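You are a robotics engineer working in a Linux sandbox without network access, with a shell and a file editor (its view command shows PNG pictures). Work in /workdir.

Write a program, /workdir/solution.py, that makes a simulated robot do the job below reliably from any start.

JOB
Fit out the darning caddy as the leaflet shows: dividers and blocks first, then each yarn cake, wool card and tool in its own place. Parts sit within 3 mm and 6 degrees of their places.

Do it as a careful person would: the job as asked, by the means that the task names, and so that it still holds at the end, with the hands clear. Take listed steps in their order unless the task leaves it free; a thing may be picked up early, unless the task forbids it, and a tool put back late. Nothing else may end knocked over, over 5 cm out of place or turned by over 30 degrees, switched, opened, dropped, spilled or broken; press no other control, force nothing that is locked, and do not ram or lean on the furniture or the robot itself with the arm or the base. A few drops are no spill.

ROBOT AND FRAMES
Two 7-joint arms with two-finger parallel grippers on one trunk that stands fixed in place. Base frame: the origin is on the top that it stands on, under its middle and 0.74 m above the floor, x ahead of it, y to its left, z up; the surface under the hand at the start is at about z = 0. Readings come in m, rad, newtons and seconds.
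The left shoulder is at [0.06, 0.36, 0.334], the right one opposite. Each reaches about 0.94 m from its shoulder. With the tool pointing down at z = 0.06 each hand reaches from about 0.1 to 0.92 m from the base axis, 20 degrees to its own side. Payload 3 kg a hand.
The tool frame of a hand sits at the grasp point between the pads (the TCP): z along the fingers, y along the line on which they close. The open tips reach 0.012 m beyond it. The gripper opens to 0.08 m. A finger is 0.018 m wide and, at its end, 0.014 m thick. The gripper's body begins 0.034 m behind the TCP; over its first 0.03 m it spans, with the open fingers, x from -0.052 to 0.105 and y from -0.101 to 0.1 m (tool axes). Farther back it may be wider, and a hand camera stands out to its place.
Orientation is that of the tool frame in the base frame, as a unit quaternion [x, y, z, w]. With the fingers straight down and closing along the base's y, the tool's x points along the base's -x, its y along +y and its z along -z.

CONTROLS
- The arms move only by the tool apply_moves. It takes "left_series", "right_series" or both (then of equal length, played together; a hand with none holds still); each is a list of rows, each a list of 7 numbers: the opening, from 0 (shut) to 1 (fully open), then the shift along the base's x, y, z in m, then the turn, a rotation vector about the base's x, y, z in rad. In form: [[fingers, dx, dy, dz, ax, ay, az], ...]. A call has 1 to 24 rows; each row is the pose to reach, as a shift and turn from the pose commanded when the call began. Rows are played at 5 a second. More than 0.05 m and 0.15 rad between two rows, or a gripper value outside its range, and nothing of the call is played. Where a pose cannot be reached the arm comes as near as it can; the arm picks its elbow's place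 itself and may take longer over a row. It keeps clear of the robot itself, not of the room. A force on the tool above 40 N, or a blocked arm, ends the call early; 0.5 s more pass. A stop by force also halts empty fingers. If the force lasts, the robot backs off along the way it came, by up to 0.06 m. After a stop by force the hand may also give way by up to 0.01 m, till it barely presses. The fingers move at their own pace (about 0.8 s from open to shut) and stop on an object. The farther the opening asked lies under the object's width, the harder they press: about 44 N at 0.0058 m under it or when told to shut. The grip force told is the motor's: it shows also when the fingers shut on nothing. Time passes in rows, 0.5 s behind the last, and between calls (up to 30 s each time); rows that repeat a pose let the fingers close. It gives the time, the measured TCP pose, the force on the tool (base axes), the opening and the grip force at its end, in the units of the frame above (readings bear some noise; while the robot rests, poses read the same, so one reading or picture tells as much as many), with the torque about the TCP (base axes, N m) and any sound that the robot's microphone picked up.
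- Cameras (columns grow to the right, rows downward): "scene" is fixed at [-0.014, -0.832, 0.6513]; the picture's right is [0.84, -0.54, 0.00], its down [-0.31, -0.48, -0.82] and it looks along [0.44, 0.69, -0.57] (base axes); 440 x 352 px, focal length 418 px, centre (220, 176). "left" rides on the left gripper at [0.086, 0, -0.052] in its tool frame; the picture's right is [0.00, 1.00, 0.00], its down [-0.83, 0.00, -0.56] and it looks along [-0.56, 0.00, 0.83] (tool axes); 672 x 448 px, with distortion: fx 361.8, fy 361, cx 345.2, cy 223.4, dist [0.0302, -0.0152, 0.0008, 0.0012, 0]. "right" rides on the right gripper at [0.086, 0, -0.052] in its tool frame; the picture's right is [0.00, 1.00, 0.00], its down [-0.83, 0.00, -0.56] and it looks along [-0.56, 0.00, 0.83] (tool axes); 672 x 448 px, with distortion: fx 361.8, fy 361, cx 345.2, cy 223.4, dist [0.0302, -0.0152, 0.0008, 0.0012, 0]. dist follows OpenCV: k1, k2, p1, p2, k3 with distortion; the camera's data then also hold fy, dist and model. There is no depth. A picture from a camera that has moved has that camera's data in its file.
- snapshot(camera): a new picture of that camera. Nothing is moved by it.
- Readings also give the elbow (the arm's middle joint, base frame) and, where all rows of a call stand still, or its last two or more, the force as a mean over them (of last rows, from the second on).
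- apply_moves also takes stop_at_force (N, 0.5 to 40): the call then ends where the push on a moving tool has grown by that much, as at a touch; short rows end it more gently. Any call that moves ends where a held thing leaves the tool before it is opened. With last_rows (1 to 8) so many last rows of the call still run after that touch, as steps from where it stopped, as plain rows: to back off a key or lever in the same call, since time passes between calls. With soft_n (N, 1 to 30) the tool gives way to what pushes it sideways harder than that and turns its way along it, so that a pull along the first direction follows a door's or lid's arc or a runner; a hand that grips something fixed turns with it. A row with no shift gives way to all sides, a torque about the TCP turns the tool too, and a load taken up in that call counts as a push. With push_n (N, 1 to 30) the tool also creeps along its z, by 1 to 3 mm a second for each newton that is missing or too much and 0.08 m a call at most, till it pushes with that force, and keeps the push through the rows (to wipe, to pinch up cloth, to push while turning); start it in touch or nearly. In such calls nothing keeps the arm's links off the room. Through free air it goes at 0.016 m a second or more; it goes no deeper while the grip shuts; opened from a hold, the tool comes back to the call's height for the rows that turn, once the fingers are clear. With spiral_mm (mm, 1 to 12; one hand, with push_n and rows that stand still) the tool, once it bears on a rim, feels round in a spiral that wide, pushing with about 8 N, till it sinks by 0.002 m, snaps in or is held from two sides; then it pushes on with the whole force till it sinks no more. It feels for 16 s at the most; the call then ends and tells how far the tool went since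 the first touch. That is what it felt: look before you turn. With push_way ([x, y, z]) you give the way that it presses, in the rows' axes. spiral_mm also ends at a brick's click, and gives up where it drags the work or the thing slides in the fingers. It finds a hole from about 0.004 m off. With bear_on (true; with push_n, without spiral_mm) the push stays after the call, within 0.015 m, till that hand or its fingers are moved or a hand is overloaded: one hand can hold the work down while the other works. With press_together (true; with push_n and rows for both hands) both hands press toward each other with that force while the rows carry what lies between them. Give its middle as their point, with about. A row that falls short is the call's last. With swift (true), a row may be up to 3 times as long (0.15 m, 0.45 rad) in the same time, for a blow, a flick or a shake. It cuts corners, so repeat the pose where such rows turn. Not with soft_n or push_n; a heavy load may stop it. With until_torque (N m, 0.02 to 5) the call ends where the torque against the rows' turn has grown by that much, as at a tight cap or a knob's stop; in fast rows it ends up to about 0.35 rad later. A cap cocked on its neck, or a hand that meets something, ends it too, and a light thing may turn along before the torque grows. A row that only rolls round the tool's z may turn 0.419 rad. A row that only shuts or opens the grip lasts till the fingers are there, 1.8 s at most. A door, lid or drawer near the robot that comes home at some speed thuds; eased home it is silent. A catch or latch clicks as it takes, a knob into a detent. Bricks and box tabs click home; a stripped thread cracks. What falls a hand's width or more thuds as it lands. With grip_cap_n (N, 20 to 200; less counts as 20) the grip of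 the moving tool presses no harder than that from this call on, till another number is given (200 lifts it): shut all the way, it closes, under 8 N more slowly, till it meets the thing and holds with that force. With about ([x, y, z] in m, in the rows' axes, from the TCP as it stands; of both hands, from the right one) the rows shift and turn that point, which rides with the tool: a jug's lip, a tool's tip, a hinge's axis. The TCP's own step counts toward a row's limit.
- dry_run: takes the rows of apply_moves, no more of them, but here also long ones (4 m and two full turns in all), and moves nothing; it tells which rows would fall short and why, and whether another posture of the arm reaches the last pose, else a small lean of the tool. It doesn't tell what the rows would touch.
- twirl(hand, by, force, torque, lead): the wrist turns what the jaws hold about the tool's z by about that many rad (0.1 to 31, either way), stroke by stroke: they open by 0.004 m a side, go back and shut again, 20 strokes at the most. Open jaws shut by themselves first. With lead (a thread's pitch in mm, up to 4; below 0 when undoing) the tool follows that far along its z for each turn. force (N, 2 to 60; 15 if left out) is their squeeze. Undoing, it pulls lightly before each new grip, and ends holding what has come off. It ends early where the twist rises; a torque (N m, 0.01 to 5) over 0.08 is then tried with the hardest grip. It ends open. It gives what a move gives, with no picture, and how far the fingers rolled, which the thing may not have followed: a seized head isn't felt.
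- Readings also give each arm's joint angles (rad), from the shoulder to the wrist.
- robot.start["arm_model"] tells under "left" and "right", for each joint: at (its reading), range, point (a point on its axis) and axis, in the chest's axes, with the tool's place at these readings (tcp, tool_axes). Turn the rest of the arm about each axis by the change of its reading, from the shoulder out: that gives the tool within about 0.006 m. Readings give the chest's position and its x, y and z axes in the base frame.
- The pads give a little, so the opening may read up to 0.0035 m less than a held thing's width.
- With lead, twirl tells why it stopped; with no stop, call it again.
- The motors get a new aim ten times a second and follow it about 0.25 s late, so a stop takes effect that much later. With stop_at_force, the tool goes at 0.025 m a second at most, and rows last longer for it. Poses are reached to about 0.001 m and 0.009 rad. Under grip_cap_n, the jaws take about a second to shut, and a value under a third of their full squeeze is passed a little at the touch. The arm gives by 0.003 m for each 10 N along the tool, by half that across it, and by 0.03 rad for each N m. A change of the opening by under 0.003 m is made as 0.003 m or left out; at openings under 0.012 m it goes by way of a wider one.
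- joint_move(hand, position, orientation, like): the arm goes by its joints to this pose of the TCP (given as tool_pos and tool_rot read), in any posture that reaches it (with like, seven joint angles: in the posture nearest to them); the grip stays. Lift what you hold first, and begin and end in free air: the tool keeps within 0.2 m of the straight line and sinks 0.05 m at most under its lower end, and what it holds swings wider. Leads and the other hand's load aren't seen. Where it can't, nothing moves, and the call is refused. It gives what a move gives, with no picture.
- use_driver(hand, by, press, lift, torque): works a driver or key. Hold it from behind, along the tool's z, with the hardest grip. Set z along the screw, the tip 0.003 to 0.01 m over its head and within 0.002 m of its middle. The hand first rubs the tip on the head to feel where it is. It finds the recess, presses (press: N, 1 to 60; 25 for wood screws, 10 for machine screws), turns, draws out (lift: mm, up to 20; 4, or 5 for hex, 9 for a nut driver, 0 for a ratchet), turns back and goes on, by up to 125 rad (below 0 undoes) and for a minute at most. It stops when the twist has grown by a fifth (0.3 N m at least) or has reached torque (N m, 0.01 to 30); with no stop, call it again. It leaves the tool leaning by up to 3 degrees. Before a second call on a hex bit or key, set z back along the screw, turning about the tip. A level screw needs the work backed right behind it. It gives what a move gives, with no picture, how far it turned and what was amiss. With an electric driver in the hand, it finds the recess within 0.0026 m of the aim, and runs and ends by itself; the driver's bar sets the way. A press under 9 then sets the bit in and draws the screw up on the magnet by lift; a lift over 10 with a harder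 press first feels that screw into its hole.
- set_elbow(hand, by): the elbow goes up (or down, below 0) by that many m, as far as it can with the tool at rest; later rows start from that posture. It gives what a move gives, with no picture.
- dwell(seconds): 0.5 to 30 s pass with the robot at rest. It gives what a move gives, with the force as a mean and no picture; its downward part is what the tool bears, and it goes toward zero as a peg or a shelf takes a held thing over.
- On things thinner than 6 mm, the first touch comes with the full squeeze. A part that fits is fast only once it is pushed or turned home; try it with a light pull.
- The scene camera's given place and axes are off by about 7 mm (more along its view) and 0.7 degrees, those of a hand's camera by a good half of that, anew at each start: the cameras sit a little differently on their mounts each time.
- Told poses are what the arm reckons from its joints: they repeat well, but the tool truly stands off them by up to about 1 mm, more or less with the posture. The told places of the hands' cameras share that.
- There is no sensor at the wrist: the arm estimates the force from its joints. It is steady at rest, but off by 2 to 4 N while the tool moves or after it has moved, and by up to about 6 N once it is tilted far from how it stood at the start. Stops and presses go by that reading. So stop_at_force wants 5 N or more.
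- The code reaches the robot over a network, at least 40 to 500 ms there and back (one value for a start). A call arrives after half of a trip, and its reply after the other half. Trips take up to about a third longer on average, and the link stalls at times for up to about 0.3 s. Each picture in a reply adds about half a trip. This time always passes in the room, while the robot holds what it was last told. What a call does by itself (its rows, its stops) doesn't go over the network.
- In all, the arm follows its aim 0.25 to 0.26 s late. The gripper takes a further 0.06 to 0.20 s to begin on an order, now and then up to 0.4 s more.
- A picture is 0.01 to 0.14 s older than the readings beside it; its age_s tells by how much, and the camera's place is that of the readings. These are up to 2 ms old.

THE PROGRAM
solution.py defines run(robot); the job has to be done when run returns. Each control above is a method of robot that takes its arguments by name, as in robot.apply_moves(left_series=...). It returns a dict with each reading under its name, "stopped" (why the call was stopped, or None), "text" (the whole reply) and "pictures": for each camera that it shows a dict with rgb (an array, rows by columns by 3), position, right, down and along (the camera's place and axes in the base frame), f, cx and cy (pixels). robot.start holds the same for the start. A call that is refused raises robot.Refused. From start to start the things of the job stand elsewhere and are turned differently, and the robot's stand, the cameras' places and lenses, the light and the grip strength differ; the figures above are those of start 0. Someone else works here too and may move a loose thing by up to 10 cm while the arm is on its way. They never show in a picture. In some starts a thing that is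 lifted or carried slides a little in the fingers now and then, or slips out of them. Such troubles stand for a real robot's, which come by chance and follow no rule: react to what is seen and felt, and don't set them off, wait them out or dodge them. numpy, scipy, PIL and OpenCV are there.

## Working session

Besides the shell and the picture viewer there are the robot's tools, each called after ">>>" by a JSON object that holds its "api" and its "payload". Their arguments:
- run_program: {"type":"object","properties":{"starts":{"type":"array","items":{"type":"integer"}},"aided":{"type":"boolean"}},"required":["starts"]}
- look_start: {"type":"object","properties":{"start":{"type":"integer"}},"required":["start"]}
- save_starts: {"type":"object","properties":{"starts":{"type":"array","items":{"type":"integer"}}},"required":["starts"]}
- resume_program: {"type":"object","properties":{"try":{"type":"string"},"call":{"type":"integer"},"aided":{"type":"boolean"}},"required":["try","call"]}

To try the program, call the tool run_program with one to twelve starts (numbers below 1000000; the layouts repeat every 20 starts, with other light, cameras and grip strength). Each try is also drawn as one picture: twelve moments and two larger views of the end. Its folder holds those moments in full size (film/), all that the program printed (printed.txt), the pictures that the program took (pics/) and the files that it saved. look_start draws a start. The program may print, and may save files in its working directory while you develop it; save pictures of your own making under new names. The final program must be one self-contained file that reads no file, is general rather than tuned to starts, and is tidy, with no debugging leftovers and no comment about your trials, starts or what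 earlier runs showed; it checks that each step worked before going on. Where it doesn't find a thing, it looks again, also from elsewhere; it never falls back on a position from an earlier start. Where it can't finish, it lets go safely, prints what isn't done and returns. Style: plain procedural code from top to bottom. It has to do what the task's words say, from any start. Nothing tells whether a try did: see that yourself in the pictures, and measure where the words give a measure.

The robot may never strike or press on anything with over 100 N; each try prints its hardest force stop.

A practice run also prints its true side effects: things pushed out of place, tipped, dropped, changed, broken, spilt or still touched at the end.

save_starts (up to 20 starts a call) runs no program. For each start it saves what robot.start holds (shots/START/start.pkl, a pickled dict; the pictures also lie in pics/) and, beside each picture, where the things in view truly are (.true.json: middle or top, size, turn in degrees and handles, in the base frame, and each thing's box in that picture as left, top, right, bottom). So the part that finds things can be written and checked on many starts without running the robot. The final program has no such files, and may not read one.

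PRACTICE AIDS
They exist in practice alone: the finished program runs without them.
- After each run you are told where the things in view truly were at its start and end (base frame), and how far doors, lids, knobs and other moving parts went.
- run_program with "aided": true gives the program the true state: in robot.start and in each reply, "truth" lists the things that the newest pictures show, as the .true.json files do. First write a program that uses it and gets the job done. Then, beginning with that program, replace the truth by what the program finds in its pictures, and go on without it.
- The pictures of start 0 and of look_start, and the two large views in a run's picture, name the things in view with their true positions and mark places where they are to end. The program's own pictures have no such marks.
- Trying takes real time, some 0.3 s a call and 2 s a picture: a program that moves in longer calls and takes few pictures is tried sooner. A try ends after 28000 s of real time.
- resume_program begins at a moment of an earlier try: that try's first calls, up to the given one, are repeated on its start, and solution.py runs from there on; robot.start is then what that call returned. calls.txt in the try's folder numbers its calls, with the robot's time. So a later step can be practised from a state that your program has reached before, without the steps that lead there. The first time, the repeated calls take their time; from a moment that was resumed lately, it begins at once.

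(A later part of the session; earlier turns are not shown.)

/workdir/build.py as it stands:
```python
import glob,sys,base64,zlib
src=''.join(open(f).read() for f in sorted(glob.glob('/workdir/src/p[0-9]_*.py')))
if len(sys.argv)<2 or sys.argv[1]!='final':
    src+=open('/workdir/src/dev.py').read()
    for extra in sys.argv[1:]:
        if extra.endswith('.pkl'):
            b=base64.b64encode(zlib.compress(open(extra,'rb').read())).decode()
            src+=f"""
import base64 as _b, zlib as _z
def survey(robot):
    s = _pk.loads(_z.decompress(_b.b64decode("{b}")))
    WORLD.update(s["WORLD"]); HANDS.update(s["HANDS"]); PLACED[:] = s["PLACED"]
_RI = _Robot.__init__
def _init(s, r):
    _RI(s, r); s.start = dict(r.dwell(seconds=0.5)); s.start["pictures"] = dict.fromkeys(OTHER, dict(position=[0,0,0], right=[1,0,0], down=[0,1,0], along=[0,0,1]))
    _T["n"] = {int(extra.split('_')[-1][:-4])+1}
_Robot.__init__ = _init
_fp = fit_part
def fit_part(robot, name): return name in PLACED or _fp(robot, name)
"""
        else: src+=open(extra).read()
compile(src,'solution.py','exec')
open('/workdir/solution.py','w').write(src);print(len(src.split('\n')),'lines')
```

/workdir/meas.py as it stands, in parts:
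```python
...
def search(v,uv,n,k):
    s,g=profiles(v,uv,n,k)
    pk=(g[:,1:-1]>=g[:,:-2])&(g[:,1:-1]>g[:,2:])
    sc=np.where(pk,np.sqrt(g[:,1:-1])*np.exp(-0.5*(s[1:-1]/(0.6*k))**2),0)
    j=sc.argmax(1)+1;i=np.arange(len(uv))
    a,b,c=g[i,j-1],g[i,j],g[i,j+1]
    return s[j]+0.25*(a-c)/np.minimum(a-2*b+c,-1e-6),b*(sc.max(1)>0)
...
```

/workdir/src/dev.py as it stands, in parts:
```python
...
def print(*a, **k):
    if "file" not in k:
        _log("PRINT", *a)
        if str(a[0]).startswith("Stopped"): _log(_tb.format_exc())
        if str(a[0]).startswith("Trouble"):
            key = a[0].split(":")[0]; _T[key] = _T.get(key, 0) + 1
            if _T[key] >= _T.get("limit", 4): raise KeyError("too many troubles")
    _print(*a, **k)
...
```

View /workdir/runs/050_start221/film.png

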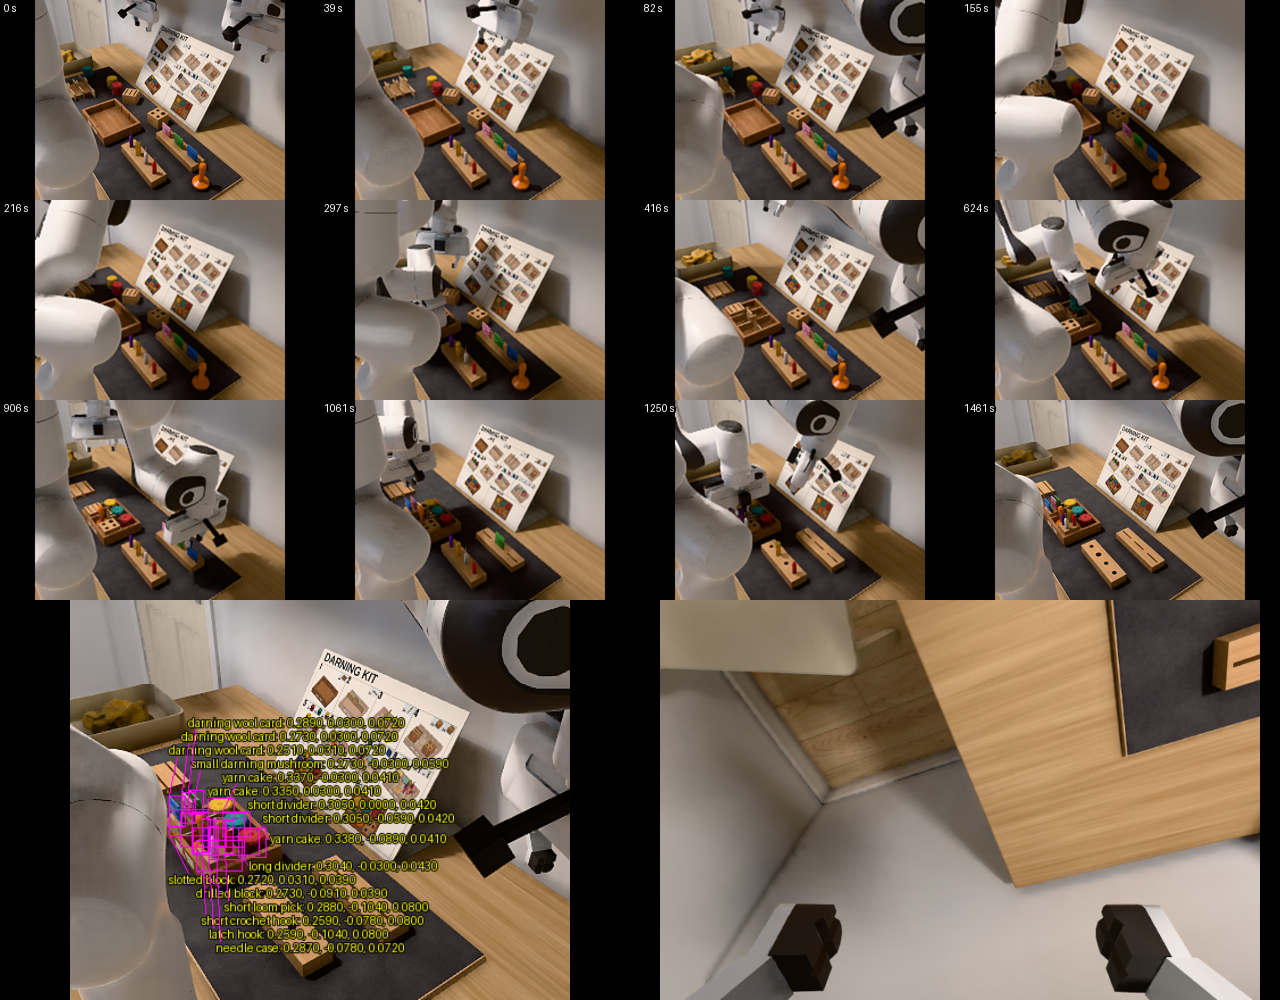

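```bash
cd /workdir && python3 - <<'E'
import re,glob,numpy as np
for pat in('043','048','049','050'):
    n=[];fin=[];J=[]
    for f in sorted(glob.glob(f'runs/{pat}_*/trace.txt')):
        t=open(f).read()
        for part in('latch hook','crochet hook','loom pick','needle case'):
            m=re.search(f'PART {part}(.*?)DONE {part}',t,re.S)
            if not m: continue
            ms=np.array(re.findall(r'dx=(\S+) dy=\[(\S+), \S+\] z=\[(\S+),',m.group(1)),float)
            l=ms[(ms[:,2]>26.5)&(ms[:,2]<33)]
            if len(l): n.append(len(l));fin.append(np.abs(l[-1,:2]).max())
        for m in re.finditer(r'PART ([a-z ]+)\n(.*?)(DONE|FAILED)',t,re.S):
            if 'wiggle' in m.group(2): J.append((f[14:17],m.group(1),m.group(2).count('wiggle')))
    print(pat,np.mean(n).round(2),np.bincount(n),np.percentile(fin,[50,80,100]).round(2),J)
E
python3 tr.py 050_start22{0,1,2,3,5,6} 050_start233 050_start238 | grep -E "^==|!|W |STILL|G\[" | cut -c1-260
```

```text
043 2.21 [ 0 10  8  4  6] [0.35 0.42 0.67] []
048 2.09 [ 0 15  7  2  8] [0.29 0.4  0.72] [('187', 'loom pick', 1), ('192', 'blue card', 2), ('199', 'left short divider', 1)]
049 2.31 [ 0 10 11  4  6  0  1] [0.32 0.41 1.42] [('211', 'crochet hook', 2)]
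050 2.09 [ 0 12 10  5  5] [0.33 0.42 0.61] [('221', 'blue card', 2)]
== 050_start220
   !666 All parts are in their places.
== 050_start221
   !227 the drilled block slipped out of the fingers.
466 blue card | R c0.5 44/1.1 23/0.7 23/0.6 22/1.0 24/0.2 17/0.2 W 7/0.6 W 7/1.0 G[-0.6,1.3,-6.0][1.2,0.4,-0.1]s0.58 36/0.6 23/0.3 17/0.2 -0/1.1
   !802 All parts are in their places.
== 050_start222
   !748 All parts are in their places.
== 050_start223
402 mushroom | L c4.5 p130 tilt103.7 REGRASP 409 792s NOTE no room R c5.2 p125 tilt101.3 REGRASP <mushroom True [438.7 228.8 35.0 yaw -157.6 tilt 100.3] 0.82> 449 902s NOTE confirm mushroom True [474.0, 250.0, 27.0] tilt 100  L c1.6 p70 tilt100.3 REGRASP 454 9
642 latch hook | 642 1282s NOTE both [[0.7, 0.3, -0.2], [1.0, 0.3, 0.0]] R c0.8 STILL?0.28 46/0.7 29/0.5 29/0.3 24/0.1 2/0.3
   !817 All parts are in their places.
== 050_start225
   !742 All parts are in their places.
== 050_start226
   !692 All parts are in their places.
== 050_start233
93 left short divider | R c2.6 G[-1.4,-3.0,-4.3][-0.1,0.2,0.1]s0.75 47/3.7 33/1.1 33/0.3 27/0.4 -0/0.6
659 needle case | 659 1421s NOTE both [[1.7, 0.0, -1.2], [0.7, 0.1, 0.0]] L c1.6 STILL?0.34 <caddy True [356.1 -42.9 8.9 yaw 0.3 tilt 0.0] 0.37> 47/0.3 29/0.1 23/0.2 -1/0.5 701 1531s NOTE both [[1.1, -0.0, -0.1], [1.2, 0.4, -0.9]] 
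   !705 All parts are in their places.
== 050_start238
   !689 All parts are in their places.
```

```bash
cd /workdir && python3 build.py final && python3 -m py_compile solution.py && wc -l solution.py && grep -n "open(\|pickle\|np.save\|imwrite\|trace\|truth\|start 0\|debug" solution.py | head -20
```

```text
2127 lines
2126 solution.py
```

```bash
cd /workdir && sed -n 1,330p solution.py
```

```text
"""Fit out the darning caddy as its leaflet shows.

The parts are found by fitting their shapes to the pictures of the two hand cameras. One hand
carries a part while the other watches it from the side, and each part is checked in its place
before the next is fetched. Lengths are in mm, angles in degrees, poses are 4 x 4 matrices.
"""
import itertools

import cv2
import numpy as np
from scipy import ndimage, spatial
from scipy.spatial.transform import Rotation


# ---------------------------------------------------------------- poses

def pose(shift=(0, 0, 0), turn=(0, 0, 0)):
    """The pose with this shift and this rotation vector."""
    result = np.eye(4)
    result[:3, :3] = cv2.Rodrigues(np.radians(np.array(turn, float)))[0]
    result[:3, 3] = shift
    return result


def spun(angle):
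    return pose(turn=(0, 0, angle))


def raised(frame, height):
    return pose((0, 0, height)) @ frame


def levelled(frame, height):
    return pose((*frame[:2, 3], height), (0, 0, bearing(frame[:3, 0])))


def turned(frame, turn, pivot):
    """The pose after a turn about a point, both given in the base frame."""
    return pose(pivot, turn) @ pose(-np.asarray(pivot)) @ frame


def inverse(frame):
    return np.linalg.inv(frame)


def carry(frame, points):
    return np.asarray(points, float) @ frame[:3, :3].T + frame[:3, 3]


def turn_of(frame):
    return Rotation.from_matrix(frame[:3, :3]).as_rotvec(degrees=True)


def length(vector):
    return np.linalg.norm(vector, axis=-1)


def unit(vector):
    return vector / np.maximum(length(vector), 1e-9)[..., None]


def angle_between(first, second):
    return np.degrees(np.arccos(np.clip(unit(first) @ unit(second), -1, 1)))


def bearing(vector):
    return np.degrees(np.arctan2(vector[1], vector[0]))


def heading(angle):
    return np.array([np.cos(np.radians(angle)), np.sin(np.radians(angle)), 0.0])


def wrapped(angle):
    return (angle + 180) % 360 - 180


def spaced(low, high, step):
    """Evenly spread values that keep half a step away from both ends."""
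    count = max(1, int(round((high - low) / step)))
    return low + (np.arange(count) + 0.5) * (high - low) / count


def lattice(*axes):
    return np.stack(np.meshgrid(*axes, indexing="ij"), -1).reshape(-1, len(axes)).astype(float)


# ---------------------------------------------------------------- shapes
# A shape holds samples of its edges and of its skin, and the solids that hide what is behind
# them. An edge sample is a row of: point, direction, the normals of its two faces, the widths
# of these faces, and whether it shows only as an outline.

UP = np.array([0.0, 0.0, 1.0])


def box(x, y, z):
    """The low and high corner of a box; a single number stands for the span from -it to it."""
    return np.array([(-span, span) if np.isscalar(span) else span for span in (x, y, z)], float).T


def within(points, boxes):
    result = np.zeros(len(points), bool)
    for low, high in boxes:
        inside = np.flatnonzero((points[:, 2] > low[2]) & (points[:, 2] < high[2]))
        for axis in (1, 0):
            inside = inside[(points[inside, axis] > low[axis]) & (points[inside, axis] < high[axis])]
        result[inside] = True
    return result


def edge_rows(points, along, normal1, normal2, width1, width2, outline_only):
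    rows = np.empty((len(points), 15))
    rows[:, 0:3], rows[:, 3:6], rows[:, 6:9], rows[:, 9:12] = points, along, normal1, normal2
    rows[:, 12], rows[:, 13], rows[:, 14] = width1, width2, outline_only
    return rows


def box_skin(boxes, step):
    """Points and normals on the faces of boxes."""
    rows = []
    for corners, axis, side in itertools.product(boxes, range(3), (0, 1)):
        points = lattice(*[[corners[side, i]] if i == axis else spaced(*corners[:, i], step)
                           for i in range(3)])
        normals = np.tile(np.eye(3)[axis] * (2 * side - 1), (len(points), 1))
        rows.append(np.hstack([points, normals]))
    return np.vstack(rows)


def sawn_shape(boxes, cuts=(), holes=(), step=3.0):
    """A shape made of boxes, less the cuts, with round holes (x, y, z, radius) in its top."""
    def solid(points):
        return within(points, boxes) & ~within(points, cuts)

    edges = []
    for corners, axis in itertools.product([*boxes, *cuts], range(3)):
        points = lattice(*[spaced(*corners[:, i], step) + 0.01 if i == axis else corners[:, i]
                           for i in range(3)])
        along, first, second = np.roll(np.eye(3), -axis, axis=0)
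        quarters = [(a * first, b * second) for a in (-1, 1) for b in (-1, 1)]
        filled = [solid(points + 0.1 * (a + b)) for a, b in quarters]
        for (a, b), full in zip(quarters, filled):
            found = points[full & (np.sum(filled, axis=0) == 1)]
            widths = [np.cumprod([solid(found + 0.1 * inward + (reach - 0.5) * across)
                                  & ~solid(found - 0.1 * inward + (reach - 0.5) * across)
                                  for reach in range(1, 25)], axis=0).sum(axis=0)
                      for inward, across in ((a, b), (b, a))]
            edges.append(edge_rows(found, along, -a, -b, *widths, False))
    skin = box_skin(boxes, step)
    skin = skin[~solid(skin[:, :3] + 0.1 * skin[:, 3:]) & solid(skin[:, :3] - 0.1 * skin[:, 3:])]
    for x, y, z, radius in holes:
        outward = np.array([heading(angle) for angle in spaced(0, 360, 115 / radius)])
        edges.append(edge_rows((x, y, z) + radius * outward, np.cross(UP, outward), UP, -outward,
                               6, 20, False))
        skin = skin[length(skin[:, :3] - (x, y, z)) > radius]
    solids = [(corners.mean(axis=0), np.ptp(corners, axis=0) / 2, False) for corners in boxes]
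    return finished_shape(np.vstack(edges), skin, solids)


def tub_shape(x, y, height, corner):
    """An open tub with round corners, of which only the straight parts of the rim make clear edges."""
    shape = sawn_shape([box(x, y, (0, height))], step=8)
    edges = shape["edges"]
    straight_parts = np.any(np.abs(edges[:, :2]) < (x - corner, y - corner), axis=1)
    return {**shape, "edges": edges[straight_parts & (edges[:, 2] > height - 1)]}


def lathe_shape(profile, cylinders, step=3.0):
    """A round shape from its profile (radius, z), listed from the foot's middle to the top's."""
    profile = np.array(profile, float)
    runs = np.diff(profile, axis=0)
    slopes = unit(runs)

    def swept(angles, radial, axial):
        return np.array([radial * heading(angle) + axial * UP for angle in angles])

    edges, skin = [], []
    facets = np.arange(0, 360, 7.5)
    for start, run, (dr, dz) in zip(profile, runs, slopes):
        for share in spaced(0, 1, step / length(run)):
            radius, z = start + share * run
            ring = spaced(0, 360, np.degrees(step / max(radius, 2)))
            skin.append(np.hstack([swept(ring, radius, z), swept(ring, dz, -dr)]))
            if abs(dz) > 0.01:
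                edges.append(edge_rows(swept(facets, radius, z), swept(facets, dr, dz),
                                       swept(facets - 3.75, dz, -dr), swept(facets + 3.75, dz, -dr),
                                       20, 20, True))
    for (radius, z), (dr1, dz1), (dr2, dz2) in zip(profile[1:], slopes, slopes[1:]):
        if dr1 * dz2 - dz1 * dr2 > 0.15:
            ring = spaced(0, 360, np.degrees(min(step, radius / 4) / radius))
            edges.append(edge_rows(swept(ring, radius, z), swept(ring + 90, 1, 0),
                                   swept(ring, dz1, -dr1), swept(ring, dz2, -dr2), 20, 20, True))
    solids = [(UP * (low + high) / 2, np.array([radius, radius, (high - low) / 2]), True)
              for radius, low, high in cylinders]
    return finished_shape(np.vstack(edges), np.vstack(skin), solids)


def finished_shape(edges, skin, solids):
    cloud = np.vstack([skin[:, :3], edges[edges[:, 14] == 0, :3]])
    ends = np.array([middle + sign * half for middle, half, _ in solids for sign in (-1, 1)])
    middle = (ends.min(axis=0) + ends.max(axis=0)) / 2
    return {"edges": edges, "skin": skin, "solids": solids, "cloud": cloud, "middle": middle,
            "half": np.ptp(ends, axis=0) / 2}


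# ---------------------------------------------------------------- the kit
# Each shape has its origin in the middle of its foot. The caddy's x points from its label to
# its back; dividers and cards have their faces across y.

BOARD_TOP = 9.0
CADDY_FLOOR, CADDY_RIM, BLOCK_TOP = 8.0, 38.0, 44.0
HOLE_DEPTH, SLOT_DEPTH = 26.0, 20.0
HOLES = {"gold": (14, 13), "red": (14, -13), "purple": (-14, 13), "white": (-14, -13)}
SLOTS = {"blue": -19, "pink": 0, "green": 19}

SHAPES = {
    "board": sawn_shape([box(178.5, 447.5, (0, BOARD_TOP))], step=8),
    "leaflet": sawn_shape([box((0, 323), 210, (-3, 0))], step=8),
    "basket": tub_shape(138, 128.5, 70, 30),
    "caddy": sawn_shape(
        [box(72, 98, (0, CADDY_FLOOR))]
        + [box(x, 98, (CADDY_FLOOR, CADDY_RIM)) for x in ((-72, -62), (62, 72))]
        + [box(62, y, (CADDY_FLOOR, CADDY_RIM)) for y in ((-98, -88), (88, 98))],
        [box(2.6, y, (CADDY_FLOOR, CADDY_RIM)) for y in ((-92, -88), (88, 92))]
        + [box(x, (y - 2.6, y + 2.6), (CADDY_FLOOR, CADDY_RIM))
           for x in ((-66, -62), (62, 66)) for y in (-30, 30)]),
    "rack": sawn_shape([box(52, 55, (0, 16))], [box((x - 2.6, x + 2.6), 55, (4, 16)) for x in (-38, 0, 38)]),
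    "card stand": sawn_shape([box(26, 95, (0, 26))]),
    "tool stand": sawn_shape([box(26, 90, (0, 26))]),
    "long divider": sawn_shape([box(91.5, 2, (0, 30)), box(20, 2, (30, 52))],
                               [box((x - 2.6, x + 2.6), 2, (15, 30)) for x in (-30, 30)], step=2.5),
    "short divider": sawn_shape([box(65.5, 2, (0, 30)), box(12.5, 2, (30, 50))],
                                [box(2.6, 2, (0, 15))], step=2.5),
    "slotted block": sawn_shape([box(29, 27, (0, BLOCK_TOP))],
                                [box((x - 2.25, x + 2.25), 22.8, (BLOCK_TOP - SLOT_DEPTH, BLOCK_TOP))
                                 for x in SLOTS.values()], step=2.5),
    "drilled block": sawn_shape([box(29, 27, (0, BLOCK_TOP))],
                                holes=[(x, y, BLOCK_TOP, 8.55 if colour == "gold" else 6.5)
                                       for colour, (x, y) in HOLES.items()], step=2.5),
    "cake": lathe_shape([(0, 0), (21.5, 0), (24.5, 6), (24.5, 42), (21.5, 48), (0, 48)],
                        [(24.5, 0, 48)]),
    "mushroom": lathe_shape([(0, 0), (10, 0.3), (18, 2.3), (23, 5), (25, 8), (24.5, 10.5), (21.5, 13), (12, 17),
                             (8.2, 23), (7.5, 35), (7.9, 48), (9.6, 68), (9.4, 75), (7, 81.5), (3.5, 84), (0, 84)],
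                            [(20, 0, 4), (25, 4, 13), (8.5, 13, 84)]),
    "card": sawn_shape([box(22, 1.5, (0, 62)), box(20, 3.3, (24, 48))], step=2),
    "tool": lathe_shape([(0, 0), (4.2, 0), (6, 3.5), (6, 56), (5, 62), (3, 66), (0, 66)],
                        [(6, 0, 64), (1.5, 64, 90)], step=2),
    "needle case": lathe_shape([(0, 0), (6.1, 0), (7.9, 3.5), (7.9, 48), (8.2, 50), (8.2, 70),
                                (6.5, 73), (0, 73)], [(8, 0, 73)], step=2),
}
SHAPES["tool"]["cloud"] = np.vstack([SHAPES["tool"]["cloud"], lattice([-1.5, 1.5], [-1.5, 1.5], range(66, 91, 3))])

# The parts in the order of the leaflet's steps: name, kind, colour, what takes the part, and its pose in that.
FITTINGS = [
    ("long divider", "long divider", "wood", "caddy", pose((0, 0, CADDY_FLOOR), (0, 0, 90))),
    ("left short divider", "short divider", "wood", "caddy", pose((0, 30, CADDY_FLOOR))),
    ("right short divider", "short divider", "wood", "caddy", pose((0, -30, CADDY_FLOOR))),
    ("slotted block", "slotted block", "wood", "caddy", pose((-32, 60, CADDY_FLOOR))),
    ("drilled block", "drilled block", "wood", "caddy", pose((-32, -60, CADDY_FLOOR))),
]
CONTENTS = [
    *[(f"{colour} cake", "cake", colour, "caddy", pose((32, y, CADDY_FLOOR)))
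      for colour, y in (("teal", 0), ("red", -60), ("yellow", 60))],
    ("mushroom", "mushroom", "orange", "caddy", pose((-32, 0, CADDY_FLOOR))),
    *[(f"{colour} card", "card", colour, "slotted block", pose((x, 0, BLOCK_TOP - SLOT_DEPTH), (0, 0, 90)))
      for colour, x in SLOTS.items()],
    *[(name, kind, colour, "drilled block", pose((*HOLES[colour], BLOCK_TOP - HOLE_DEPTH)))
      for name, kind, colour in (("latch hook", "tool", "white"), ("crochet hook", "tool", "purple"),
                                 ("loom pick", "tool", "red"), ("needle case", "needle case", "gold"))],
]

FURNITURE = [("board", "board", "dark"), ("leaflet", "leaflet", "white"), ("basket", "basket", "canvas"),
             ("caddy", "caddy", "wood"), ("rack", "rack", "wood"), ("card stand", "card stand", "wood"),
             ("tool stand", "tool stand", "wood")]
STANDS = ("rack", "card stand", "tool stand")
ROUND = ("cake", "mushroom", "tool", "needle case")
FLAT = ("long divider", "short divider", "card")
SLIM = ("card", "tool", "needle case")
IN_STANDS = ("long divider", "short divider", *SLIM)
KIND = {entry[0]: entry[1] for entry in FURNITURE + FITTINGS + CONTENTS}
COLOUR = {entry[0]: entry[2] for entry in FURNITURE + FITTINGS + CONTENTS}
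SEAT = {step[0]: step[3:] for step in FITTINGS + CONTENTS}

WORLD = {}      # name -> pose of each thing that has been found
HANDS = {}      # "left" and "right" -> what is known of that hand
PLACED = []     # the parts that have been seen in their places
TRIED = []      # the plans that have been tried


def shape_of(name):
    return SHAPES[KIND[name]]


def middle_of(name):
    return carry(WORLD[name], shape_of(name)["middle"])


def homes_of(name):
    """The stands in which a part may wait."""
    return [home for home in STANDS
            if KIND[name] in IN_STANDS and home in WORLD and (home == "rack") == ("divider" in name)]


def holder_of(name):
    return next((side for side, hand in HANDS.items() if hand["holds"] == name), None)


def hand_boxes(opening):
    """Fingers, body, camera and wrist in the tool frame."""
    boxes = [box(19, 101, (-60, -34)), box(32, 101, (-105, -60)), box((-53, -19), 16, (-88, -42)),
             box((62, 106), 18, (-76, -34)), box((19, 80), 8, (-102, -60)), box(58, 58, (-270, -105))]
    for side in (-1, 1):
        for x, y, z in ((9, (0, 14), (-6, 12)), (10, (7, 19), (-14, -6)), (11, (11, 25), (-34, -14))):
            boxes.append(box(x, sorted(side * (opening / 2 + np.array(y))), z))
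    return boxes


# ---------------------------------------------------------------- pictures

# For each colour: its hue and how far that may stray, the span of its saturation, and its least chroma.
HUES = {"wood": (31, 14, 0.18, 2, 0.05), "canvas": (43, 7, 0.15, 2, 0.05), "orange": (28, 7, 0.7, 2, 0.28),
        "yellow": (46, 6, 0.52, 2, 0.13), "gold": (39, 6, 0.66, 2, 0.2), "red": (1, 14, 0.54, 2, 0.09),
        "pink": (338, 33, 0.2, 0.64, 0.07), "purple": (283, 28, 0.35, 2, 0.07), "blue": (217, 15, 0.38, 2, 0.09),
        "teal": (179, 18, 0.42, 2, 0.05), "green": (108, 42, 0.33, 2, 0.07), "shaded pink": (345, 15, 0.3, 2, 0.04)}
RANDOM = np.random.default_rng(0)


def told_camera(picture):
    frame = pose(1000 * np.array(picture["position"]))
    axes = np.column_stack([picture["right"], picture["down"], picture["along"]])
    frame[:3, :3] = Rotation.from_matrix(axes).as_matrix()
```

>>> {"api": "run_program", "payload": {"starts": [240,243,245,246,252,254,257,259], "aided": false}}

```text
start 240: the program ran to its end; ended at 1437 s after 725 calls; force stops 0; side effects: none; picture: runs/051_start240/film.png
truly, at the start (base frame, m): long divider middle [0.378, 0.21, 0.039], turned -90.0 degrees; short divider middle [0.34, 0.21, 0.038], turned -90.0 degrees; short divider middle [0.302, 0.21, 0.038], turned -90.0 degrees; yarn cake middle [0.524, 0.213, 0.033], turned 123.0 degrees; yarn cake middle [0.533, 0.333, 0.033], turned 70.0 degrees; yarn cake middle [0.509, 0.042, 0.033], turned -94.0 degrees; slotted block middle [0.5, -0.03, 0.031], turned -90.0 degrees; drilled block middle [0.505, -0.155, 0.031], turned -134.0 degrees; small darning mushroom middle [0.372, -0.526, 0.051], turned 39.0 degrees; darning wool card middle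 [0.474, -0.401, 0.044], turned -90.0 degrees; darning wool card middle [0.474, -0.269, 0.044], turned -90.0 degrees; darning wool card middle [0.474, -0.335, 0.044], turned -90.0 degrees; short loom pick middle [0.345, -0.386, 0.058], turned -90.0 degrees; short crochet hook middle [0.345, -0.254, 0.058], turned -90.0 degrees; latch hook middle [0.345, -0.342, 0.058], turned -90.0 degrees; needle case middle [0.345, -0.298, 0.05], turned -90.0 degrees
truly, at the end (base frame, m): long divider middle [0.356, -0.08, 0.043], turned -90.0 degrees; short divider middle [0.356, -0.109, 0.042], turned -180.0 degrees; short divider middle [0.355, -0.05, 0.042], turned 180.0 degrees; yarn cake middle [0.386, -0.02, 0.041], turned 41.0 degrees; yarn cake middle [0.386, -0.08, 0.041], turned -49.0 degrees; yarn cake middle [0.387, -0.14, 0.041], turned -34.0 degrees; slotted block middle [0.323, -0.02, 0.039], turned -90.0 degrees; drilled block middle [0.324, -0.139, 0.039], turned -89.0 degrees; small darning mushroom middle [0.323, -0.08, 0.059], turned 32.0 degrees; darning wool card middle [0.303, -0.02, 0.072], turned -90.0 degrees; darning wool card middle [0.324, -0.02, 0.072], turned -90.0 degrees; darning wool card middle [0.343, -0.02, 0.072], turned -90.0 degrees; short loom pick middle [0.339, -0.152, 0.08], turned -90.0 degrees; short crochet hook middle [0.31, -0.126, 0.08], turned -90.0 degrees; latch hook middle [0.311, -0.152, 0.08], turned -89.0 degrees; needle case middle [0.338, -0.125, 0.072], turned -90.0 degrees
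All parts are in their places.

start 243: the program ran to its end; ended at 1550 s after 840 calls; force stops 0; side effects: none; picture: runs/051_start243/film.png
truly, at the start (base frame, m): long divider middle [0.378, 0.36, 0.039], turned -90.0 degrees; short divider middle [0.34, 0.36, 0.038], turned -90.0 degrees; short divider middle [0.302, 0.36, 0.038], turned -90.0 degrees; yarn cake middle [0.555, 0.321, 0.033], turned 91.0 degrees; yarn cake middle [0.551, 0.444, 0.033], turned 167.0 degrees; yarn cake middle [0.473, 0.22, 0.033], turned 91.0 degrees; slotted block middle [0.511, 0.102, 0.031], turned 164.0 degrees; drilled block middle [0.489, 0.012, 0.031], turned 21.0 degrees; small darning mushroom middle [0.642, -0.204, 0.017], turned 68.0 degrees; darning wool card middle [0.473, -0.251, 0.044], turned -90.0 degrees; darning wool card middle [0.473, -0.119, 0.044], turned -90.0 degrees; darning wool card middle [0.473, -0.185, 0.044], turned -90.0 degrees; short loom pick middle [0.345, -0.236, 0.058], turned -90.0 degrees; short crochet hook middle [0.345, -0.104, 0.058], turned -90.0 degrees; latch hook middle [0.345, -0.192, 0.058], turned -90.0 degrees; needle case middle [0.345, -0.148, 0.05], turned -90.0 degrees
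truly, at the end (base frame, m): long divider middle [0.355, 0.07, 0.043], turned -90.0 degrees; short divider middle [0.354, 0.041, 0.042], turned 180.0 degrees; short divider middle [0.355, 0.1, 0.042], turned 180.0 degrees; yarn cake middle [0.386, 0.13, 0.041], turned 2.0 degrees; yarn cake middle [0.386, 0.07, 0.041], turned -170.0 degrees; yarn cake middle [0.387, 0.01, 0.041], turned 113.0 degrees; slotted block middle [0.323, 0.131, 0.039], turned -90.0 degrees; drilled block middle [0.323, 0.011, 0.039], turned -90.0 degrees; small darning mushroom middle [0.323, 0.07, 0.059], turned -86.0 degrees; darning wool card middle [0.303, 0.131, 0.072], turned -90.0 degrees; darning wool card middle [0.322, 0.13, 0.072], turned -90.0 degrees; darning wool card middle [0.343, 0.131, 0.072], turned -90.0 degrees; short loom pick middle [0.337, -0.002, 0.08], turned -90.0 degrees; short crochet hook middle [0.31, 0.024, 0.08], turned -90.0 degrees; latch hook middle [0.31, -0.002, 0.08], turned -90.0 degrees; needle case middle [0.337, 0.024, 0.072], turned -90.0 degrees
Trouble with the drilled block: the drilled block slipped out of the fingers.
All parts are in their places.

start 245: the program ran to its end; ended at 1870 s after 668 calls; force stops 0; side effects: none; picture: runs/051_start245/film.png
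truly, at the start (base frame, m): long divider middle [0.328, 0.26, 0.039], turned -90.0 degrees; short divider middle [0.29, 0.26, 0.038], turned -90.0 degrees; short divider middle [0.252, 0.26, 0.038], turned -90.0 degrees; yarn cake middle [0.501, 0.347, 0.033], turned 156.0 degrees; yarn cake middle [0.401, 0.398, 0.033], turned -17.0 degrees; yarn cake middle [0.423, 0.054, 0.033], turned 108.0 degrees; slotted block middle [0.455, -0.04, 0.031], turned 86.0 degrees; drilled block middle [0.472, -0.135, 0.031], turned 0.0 degrees; small darning mushroom middle [0.336, -0.506, 0.044], turned 40.0 degrees; darning wool card middle [0.423, -0.351, 0.044], turned -90.0 degrees; darning wool card middle [0.423, -0.219, 0.044], turned -90.0 degrees; darning wool card middle [0.423, -0.285, 0.044], turned -90.0 degrees; short loom pick middle [0.295, -0.336, 0.058], turned -90.0 degrees; short crochet hook middle [0.295, -0.204, 0.058], turned -90.0 degrees; latch hook middle [0.295, -0.292, 0.058], turned -90.0 degrees; needle case middle [0.295, -0.248, 0.05], turned -90.0 degrees
truly, at the end (base frame, m): long divider middle [0.305, -0.03, 0.043], turned -90.0 degrees; short divider middle [0.305, 0.0, 0.042], turned 180.0 degrees; short divider middle [0.305, -0.06, 0.042], turned 180.0 degrees; yarn cake middle [0.501, 0.347, 0.033], turned 156.0 degrees; yarn cake middle [0.401, 0.398, 0.033], turned -17.0 degrees; yarn cake middle [0.423, 0.054, 0.033], turned 108.0 degrees; slotted block middle [0.273, 0.03, 0.039], turned 90.0 degrees; drilled block middle [0.273, -0.093, 0.066], turned -79.0 degrees; small darning mushroom middle [0.336, -0.506, 0.044], turned 40.0 degrees; darning wool card middle [0.423, -0.351, 0.044], turned -90.0 degrees; darning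 wool card middle [0.423, -0.219, 0.044], turned -90.0 degrees; darning wool card middle [0.423, -0.285, 0.044], turned -90.0 degrees; short loom pick middle [0.295, -0.336, 0.058], turned -90.0 degrees; short crochet hook middle [0.295, -0.204, 0.058], turned -90.0 degrees; latch hook middle [0.295, -0.292, 0.058], turned -90.0 degrees; needle case middle [0.295, -0.248, 0.05], turned -90.0 degrees
Trouble with the drilled block: the drilled block slipped out of the fingers.
Trouble with the drilled block: neither hand can take the drilled block as it lies.
Trouble with the drilled block: neither hand can take the drilled block as it lies.
Trouble with the drilled block: neither hand can take the drilled block as it lies.
Trouble with the drilled block: neither hand can take the drilled block as it lies.
Trouble with the drilled block: neither hand can take the drilled block as it lies.
Trouble with the drilled block: neither hand can take the drilled block as it lies.
Trouble with the drilled block: neither hand can take the drilled block as it lies.
Trouble with the drilled block: neither hand can take the drilled block as it lies.
Trouble with the drilled block: neither hand can take the drilled block as it lies.
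Not done: drilled block, teal cake, red cake, yellow cake, mushroom, blue card, pink card, green card, latch hook, crochet hook, loom pick, needle case.

start 246: the program ran to its end; ended at 1448 s after 752 calls; force stops 0; side effects: none; picture: runs/051_start246/film.png
truly, at the start (base frame, m): long divider middle [0.328, 0.26, 0.039], turned -90.0 degrees; short divider middle [0.29, 0.26, 0.038], turned -90.0 degrees; short divider middle [0.252, 0.26, 0.038], turned -90.0 degrees; yarn cake middle [0.511, 0.341, 0.033], turned -88.0 degrees; yarn cake middle [0.502, 0.262, 0.033], turned 103.0 degrees; yarn cake middle [0.37, 0.119, 0.033], turned 118.0 degrees; slotted block middle [0.454, 0.074, 0.031], turned 146.0 degrees; drilled block middle [0.45, -0.08, 0.031], turned -90.0 degrees; small darning mushroom middle [0.297, -0.543, 0.042], turned -27.0 degrees; darning wool card middle [0.423, -0.351, 0.044], turned -90.0 degrees; darning wool card middle [0.423, -0.219, 0.044], turned -90.0 degrees; darning wool card middle [0.423, -0.285, 0.044], turned -90.0 degrees; short loom pick middle [0.295, -0.336, 0.058], turned -90.0 degrees; short crochet hook middle [0.295, -0.204, 0.058], turned -90.0 degrees; latch hook middle [0.295, -0.292, 0.058], turned -90.0 degrees; needle case middle [0.295, -0.248, 0.05], turned -90.0 degrees
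truly, at the end (base frame, m): long divider middle [0.305, -0.03, 0.043], turned -90.0 degrees; short divider middle [0.306, 0.0, 0.042], turned 180.0 degrees; short divider middle [0.305, -0.06, 0.042], turned -180.0 degrees; yarn cake middle [0.337, 0.029, 0.041], turned 175.0 degrees; yarn cake middle [0.337, -0.03, 0.041], turned -9.0 degrees; yarn cake middle [0.337, -0.09, 0.041], turned 163.0 degrees; slotted block middle [0.274, 0.029, 0.039], turned 90.0 degrees; drilled block middle [0.273, -0.091, 0.039], turned -90.0 degrees; small darning mushroom middle [0.273, -0.03, 0.059], turned 162.0 degrees; darning wool card middle [0.256, 0.029, 0.072], turned -90.0 degrees; darning wool card middle [0.272, 0.029, 0.072], turned -90.0 degrees; darning wool card middle [0.293, 0.029, 0.072], turned -90.0 degrees; short loom pick middle [0.287, -0.103, 0.08], turned -90.0 degrees; short crochet hook middle [0.259, -0.078, 0.08], turned -90.0 degrees; latch hook middle [0.259, -0.104, 0.08], turned -90.0 degrees; needle case middle [0.287, -0.078, 0.072], turned -90.0 degrees
All parts are in their places.

start 252: the program ran to its end; ended at 1262 s after 727 calls; force stops 0; side effects: none; picture: runs/051_start252/film.png
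truly, at the start (base frame, m): long divider middle [0.378, 0.31, 0.039], turned -90.0 degrees; short divider middle [0.34, 0.31, 0.038], turned -90.0 degrees; short divider middle [0.302, 0.31, 0.038], turned -90.0 degrees; yarn cake middle [0.581, 0.337, 0.029], turned 58.0 degrees; yarn cake middle [0.497, 0.42, 0.033], turned -80.0 degrees; yarn cake middle [0.49, 0.146, 0.033], turned -12.0 degrees; slotted block middle [0.5, 0.07, 0.031], turned -90.0 degrees; drilled block middle [0.484, -0.034, 0.031], turned 28.0 degrees; small darning mushroom middle [0.444, -0.406, 0.051], turned -109.0 degrees; darning wool card middle [0.473, -0.301, 0.044], turned -90.0 degrees; darning wool card middle [0.473, -0.169, 0.044], turned -90.0 degrees; darning wool card middle [0.473, -0.235, 0.044], turned -90.0 degrees; short loom pick middle [0.345, -0.286, 0.058], turned -90.0 degrees; short crochet hook middle [0.345, -0.154, 0.058], turned -90.0 degrees; latch hook middle [0.345, -0.242, 0.058], turned -90.0 degrees; needle case middle [0.345, -0.198, 0.05], turned -90.0 degrees
truly, at the end (base frame, m): long divider middle [0.355, 0.02, 0.043], turned -90.0 degrees; short divider middle [0.355, -0.01, 0.042], turned 180.0 degrees; short divider middle [0.355, 0.05, 0.042], turned 180.0 degrees; yarn cake middle [0.386, 0.079, 0.041], turned -42.0 degrees; yarn cake middle [0.387, 0.021, 0.041], turned 145.0 degrees; yarn cake middle [0.387, -0.04, 0.041], turned 26.0 degrees; slotted block middle [0.323, 0.08, 0.039], turned -90.0 degrees; drilled block middle [0.324, -0.039, 0.039], turned -90.0 degrees; small darning mushroom middle [0.323, 0.02, 0.059], turned 27.0 degrees; darning wool card middle [0.302, 0.08, 0.072], turned -90.0 degrees; darning wool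 card middle [0.321, 0.081, 0.072], turned -90.0 degrees; darning wool card middle [0.342, 0.081, 0.072], turned -90.0 degrees; short loom pick middle [0.338, -0.052, 0.08], turned -90.0 degrees; short crochet hook middle [0.31, -0.026, 0.08], turned -90.0 degrees; latch hook middle [0.31, -0.051, 0.08], turned -90.0 degrees; needle case middle [0.338, -0.026, 0.072], turned -90.0 degrees
All parts are in their places.

start 254: the program ran to its end; ended at 1662 s after 788 calls; force stops 0; side effects: none; picture: runs/051_start254/film.png
truly, at the start (base frame, m): long divider middle [0.328, 0.31, 0.039], turned -90.0 degrees; short divider middle [0.29, 0.31, 0.038], turned -90.0 degrees; short divider middle [0.252, 0.31, 0.038], turned -90.0 degrees; yarn cake middle [0.56, 0.344, 0.024], turned -93.0 degrees; yarn cake middle [0.417, 0.415, 0.033], turned -54.0 degrees; yarn cake middle [0.445, 0.212, 0.033], turned 158.0 degrees; slotted block middle [0.467, 0.088, 0.031], turned 25.0 degrees; drilled block middle [0.436, -0.005, 0.031], turned 12.0 degrees; small darning mushroom middle [0.364, -0.454, 0.044], turned -50.0 degrees; darning wool card middle [0.423, -0.301, 0.044], turned -90.0 degrees; darning wool card middle [0.423, -0.169, 0.044], turned -90.0 degrees; darning wool card middle [0.423, -0.235, 0.044], turned -90.0 degrees; short loom pick middle [0.295, -0.286, 0.058], turned -90.0 degrees; short crochet hook middle [0.295, -0.154, 0.058], turned -90.0 degrees; latch hook middle [0.295, -0.242, 0.058], turned -90.0 degrees; needle case middle [0.295, -0.198, 0.05], turned -90.0 degrees
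truly, at the end (base frame, m): long divider middle [0.305, 0.02, 0.043], turned -90.0 degrees; short divider middle [0.305, 0.05, 0.042], turned 180.0 degrees; short divider middle [0.305, -0.01, 0.042], turned 180.0 degrees; yarn cake middle [0.336, 0.08, 0.041], turned -176.0 degrees; yarn cake middle [0.337, 0.02, 0.041], turned 172.0 degrees; yarn cake middle [0.336, -0.04, 0.041], turned 180.0 degrees; slotted block middle [0.273, 0.08, 0.039], turned 90.0 degrees; drilled block middle [0.272, -0.04, 0.039], turned -90.0 degrees; small darning mushroom middle [0.273, 0.02, 0.059], turned 100.0 degrees; darning wool card middle [0.255, 0.081, 0.072], turned -90.0 degrees; darning wool card middle [0.271, 0.08, 0.072], turned -90.0 degrees; darning wool card middle [0.293, 0.08, 0.072], turned -91.0 degrees; short loom pick middle [0.286, -0.054, 0.08], turned -90.0 degrees; short crochet hook middle [0.258, -0.028, 0.08], turned -91.0 degrees; latch hook middle [0.258, -0.054, 0.08], turned -91.0 degrees; needle case middle [0.286, -0.028, 0.072], turned -90.0 degrees
All parts are in their places.

start 257: the program ran to its end; ended at 1473 s after 770 calls; force stops 0; side effects: none; picture: runs/051_start257/film.png
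truly, at the start (base frame, m): long divider middle [0.328, 0.41, 0.039], turned -90.0 degrees; short divider middle [0.29, 0.41, 0.038], turned -90.0 degrees; short divider middle [0.252, 0.41, 0.038], turned -90.0 degrees; yarn cake middle [0.42, 0.377, 0.033], turned -105.0 degrees; yarn cake middle [0.507, 0.488, 0.033], turned -45.0 degrees; yarn cake middle [0.392, 0.26, 0.033], turned -80.0 degrees; slotted block middle [0.472, 0.2, 0.031], turned -100.0 degrees; drilled block middle [0.448, 0.02, 0.031], turned -138.0 degrees; small darning mushroom middle [0.492, -0.194, 0.051], turned 174.0 degrees; darning wool card middle [0.424, -0.201, 0.044], turned -90.0 degrees; darning wool card middle [0.424, -0.069, 0.044], turned -90.0 degrees; darning wool card middle [0.424, -0.135, 0.044], turned -90.0 degrees; short loom pick middle [0.295, -0.186, 0.058], turned -90.0 degrees; short crochet hook middle [0.295, -0.054, 0.058], turned -90.0 degrees; latch hook middle [0.295, -0.142, 0.058], turned -90.0 degrees; needle case middle [0.295, -0.098, 0.05], turned -90.0 degrees
truly, at the end (base frame, m): long divider middle [0.305, 0.12, 0.043], turned -90.0 degrees; short divider middle [0.305, 0.09, 0.042], turned -180.0 degrees; short divider middle [0.306, 0.15, 0.042], turned 180.0 degrees; yarn cake middle [0.336, 0.18, 0.041], turned 161.0 degrees; yarn cake middle [0.337, 0.12, 0.041], turned -22.0 degrees; yarn cake middle [0.337, 0.06, 0.041], turned -49.0 degrees; slotted block middle [0.273, 0.18, 0.039], turned -90.0 degrees; drilled block middle [0.274, 0.059, 0.039], turned -90.0 degrees; small darning mushroom middle [0.274, 0.12, 0.059], turned -82.0 degrees; darning wool card middle [0.252, 0.18, 0.072], turned -90.0 degrees; darning wool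 card middle [0.272, 0.18, 0.072], turned -90.0 degrees; darning wool card middle [0.291, 0.18, 0.072], turned -91.0 degrees; short loom pick middle [0.288, 0.046, 0.08], turned -90.0 degrees; short crochet hook middle [0.26, 0.072, 0.08], turned -90.0 degrees; latch hook middle [0.261, 0.046, 0.08], turned -90.0 degrees; needle case middle [0.288, 0.072, 0.072], turned -90.0 degrees
All parts are in their places.

start 259: the program ran to its end; ended at 1376 s after 718 calls; force stops 0; side effects: none; picture: runs/051_start259/film.png
truly, at the start (base frame, m): long divider middle [0.328, 0.26, 0.039], turned -90.0 degrees; short divider middle [0.29, 0.26, 0.038], turned -90.0 degrees; short divider middle [0.252, 0.26, 0.038], turned -90.0 degrees; yarn cake middle [0.416, 0.309, 0.033], turned 119.0 degrees; yarn cake middle [0.455, 0.41, 0.033], turned 119.0 degrees; yarn cake middle [0.449, 0.116, 0.033], turned 135.0 degrees; slotted block middle [0.438, 0.028, 0.031], turned -70.0 degrees; drilled block middle [0.476, -0.136, 0.031], turned -88.0 degrees; small darning mushroom middle [0.385, -0.479, 0.051], turned 36.0 degrees; darning wool card middle [0.423, -0.351, 0.044], turned -90.0 degrees; darning wool card middle [0.423, -0.219, 0.044], turned -90.0 degrees; darning wool card middle [0.423, -0.285, 0.044], turned -90.0 degrees; short loom pick middle [0.295, -0.336, 0.058], turned -90.0 degrees; short crochet hook middle [0.295, -0.204, 0.058], turned -90.0 degrees; latch hook middle [0.295, -0.292, 0.058], turned -90.0 degrees; needle case middle [0.295, -0.248, 0.05], turned -90.0 degrees
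truly, at the end (base frame, m): long divider middle [0.305, -0.03, 0.043], turned -90.0 degrees; short divider middle [0.305, 0.0, 0.042], turned 180.0 degrees; short divider middle [0.305, -0.06, 0.042], turned 0.0 degrees; yarn cake middle [0.336, 0.03, 0.041], turned 29.0 degrees; yarn cake middle [0.337, -0.03, 0.041], turned -16.0 degrees; yarn cake middle [0.337, -0.09, 0.041], turned 172.0 degrees; slotted block middle [0.272, 0.03, 0.039], turned -89.0 degrees; drilled block middle [0.272, -0.091, 0.039], turned -89.0 degrees; small darning mushroom middle [0.274, -0.031, 0.059], turned -176.0 degrees; darning wool card middle [0.252, 0.03, 0.072], turned -89.0 degrees; darning wool card middle [0.271, 0.03, 0.072], turned -89.0 degrees; darning wool card middle [0.29, 0.031, 0.072], turned -89.0 degrees; short loom pick middle [0.287, -0.104, 0.08], turned -90.0 degrees; short crochet hook middle [0.259, -0.078, 0.08], turned -90.0 degrees; latch hook middle [0.258, -0.104, 0.08], turned -90.0 degrees; needle case middle [0.286, -0.078, 0.072], turned -90.0 degrees
All parts are in their places.
```

```bash
cd /workdir && ls runs/051_start245 runs/051_start245/film && ls runs/051_start245/pics | wc -l && ls runs/051_start245/pics | tail -30 && wc -l runs/051_start245/calls.txt && sed -n 1,5p runs/051_start245/calls.txt
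```

```text
runs/051_start245:
calls.txt
film
film.png
pics
printed.txt
solution.py

runs/051_start245/film:
00_0s.png
01_38s.png
02_89s.png
03_164s.png
04_242s.png
05_376s.png
06_566s.png
07_929s.png
08_1097s.png
09_1306s.png
10_1637s.png
11_1870s.png
344
657_right.json
657_right.png
661_right.json
661_right.png
665_right.json
665_right.png
670_right.json
670_right.png
681_left.json
681_left.png
684_left.json
684_left.png
687_left.json
687_left.png
691_left.json
691_left.png
694_right.json
694_right.png
697_right.json
697_right.png
700_right.json
700_right.png
705_right.json
705_right.png
709_right.json
709_right.png
713_right.json
713_right.png
717_right.json
717_right.png
668 runs/051_start245/calls.txt
1 4.8 s apply_moves
2 8.7 s apply_moves
3 11.9 s apply_moves
4 13.5 s dwell
5 13.7 s snapshot
```

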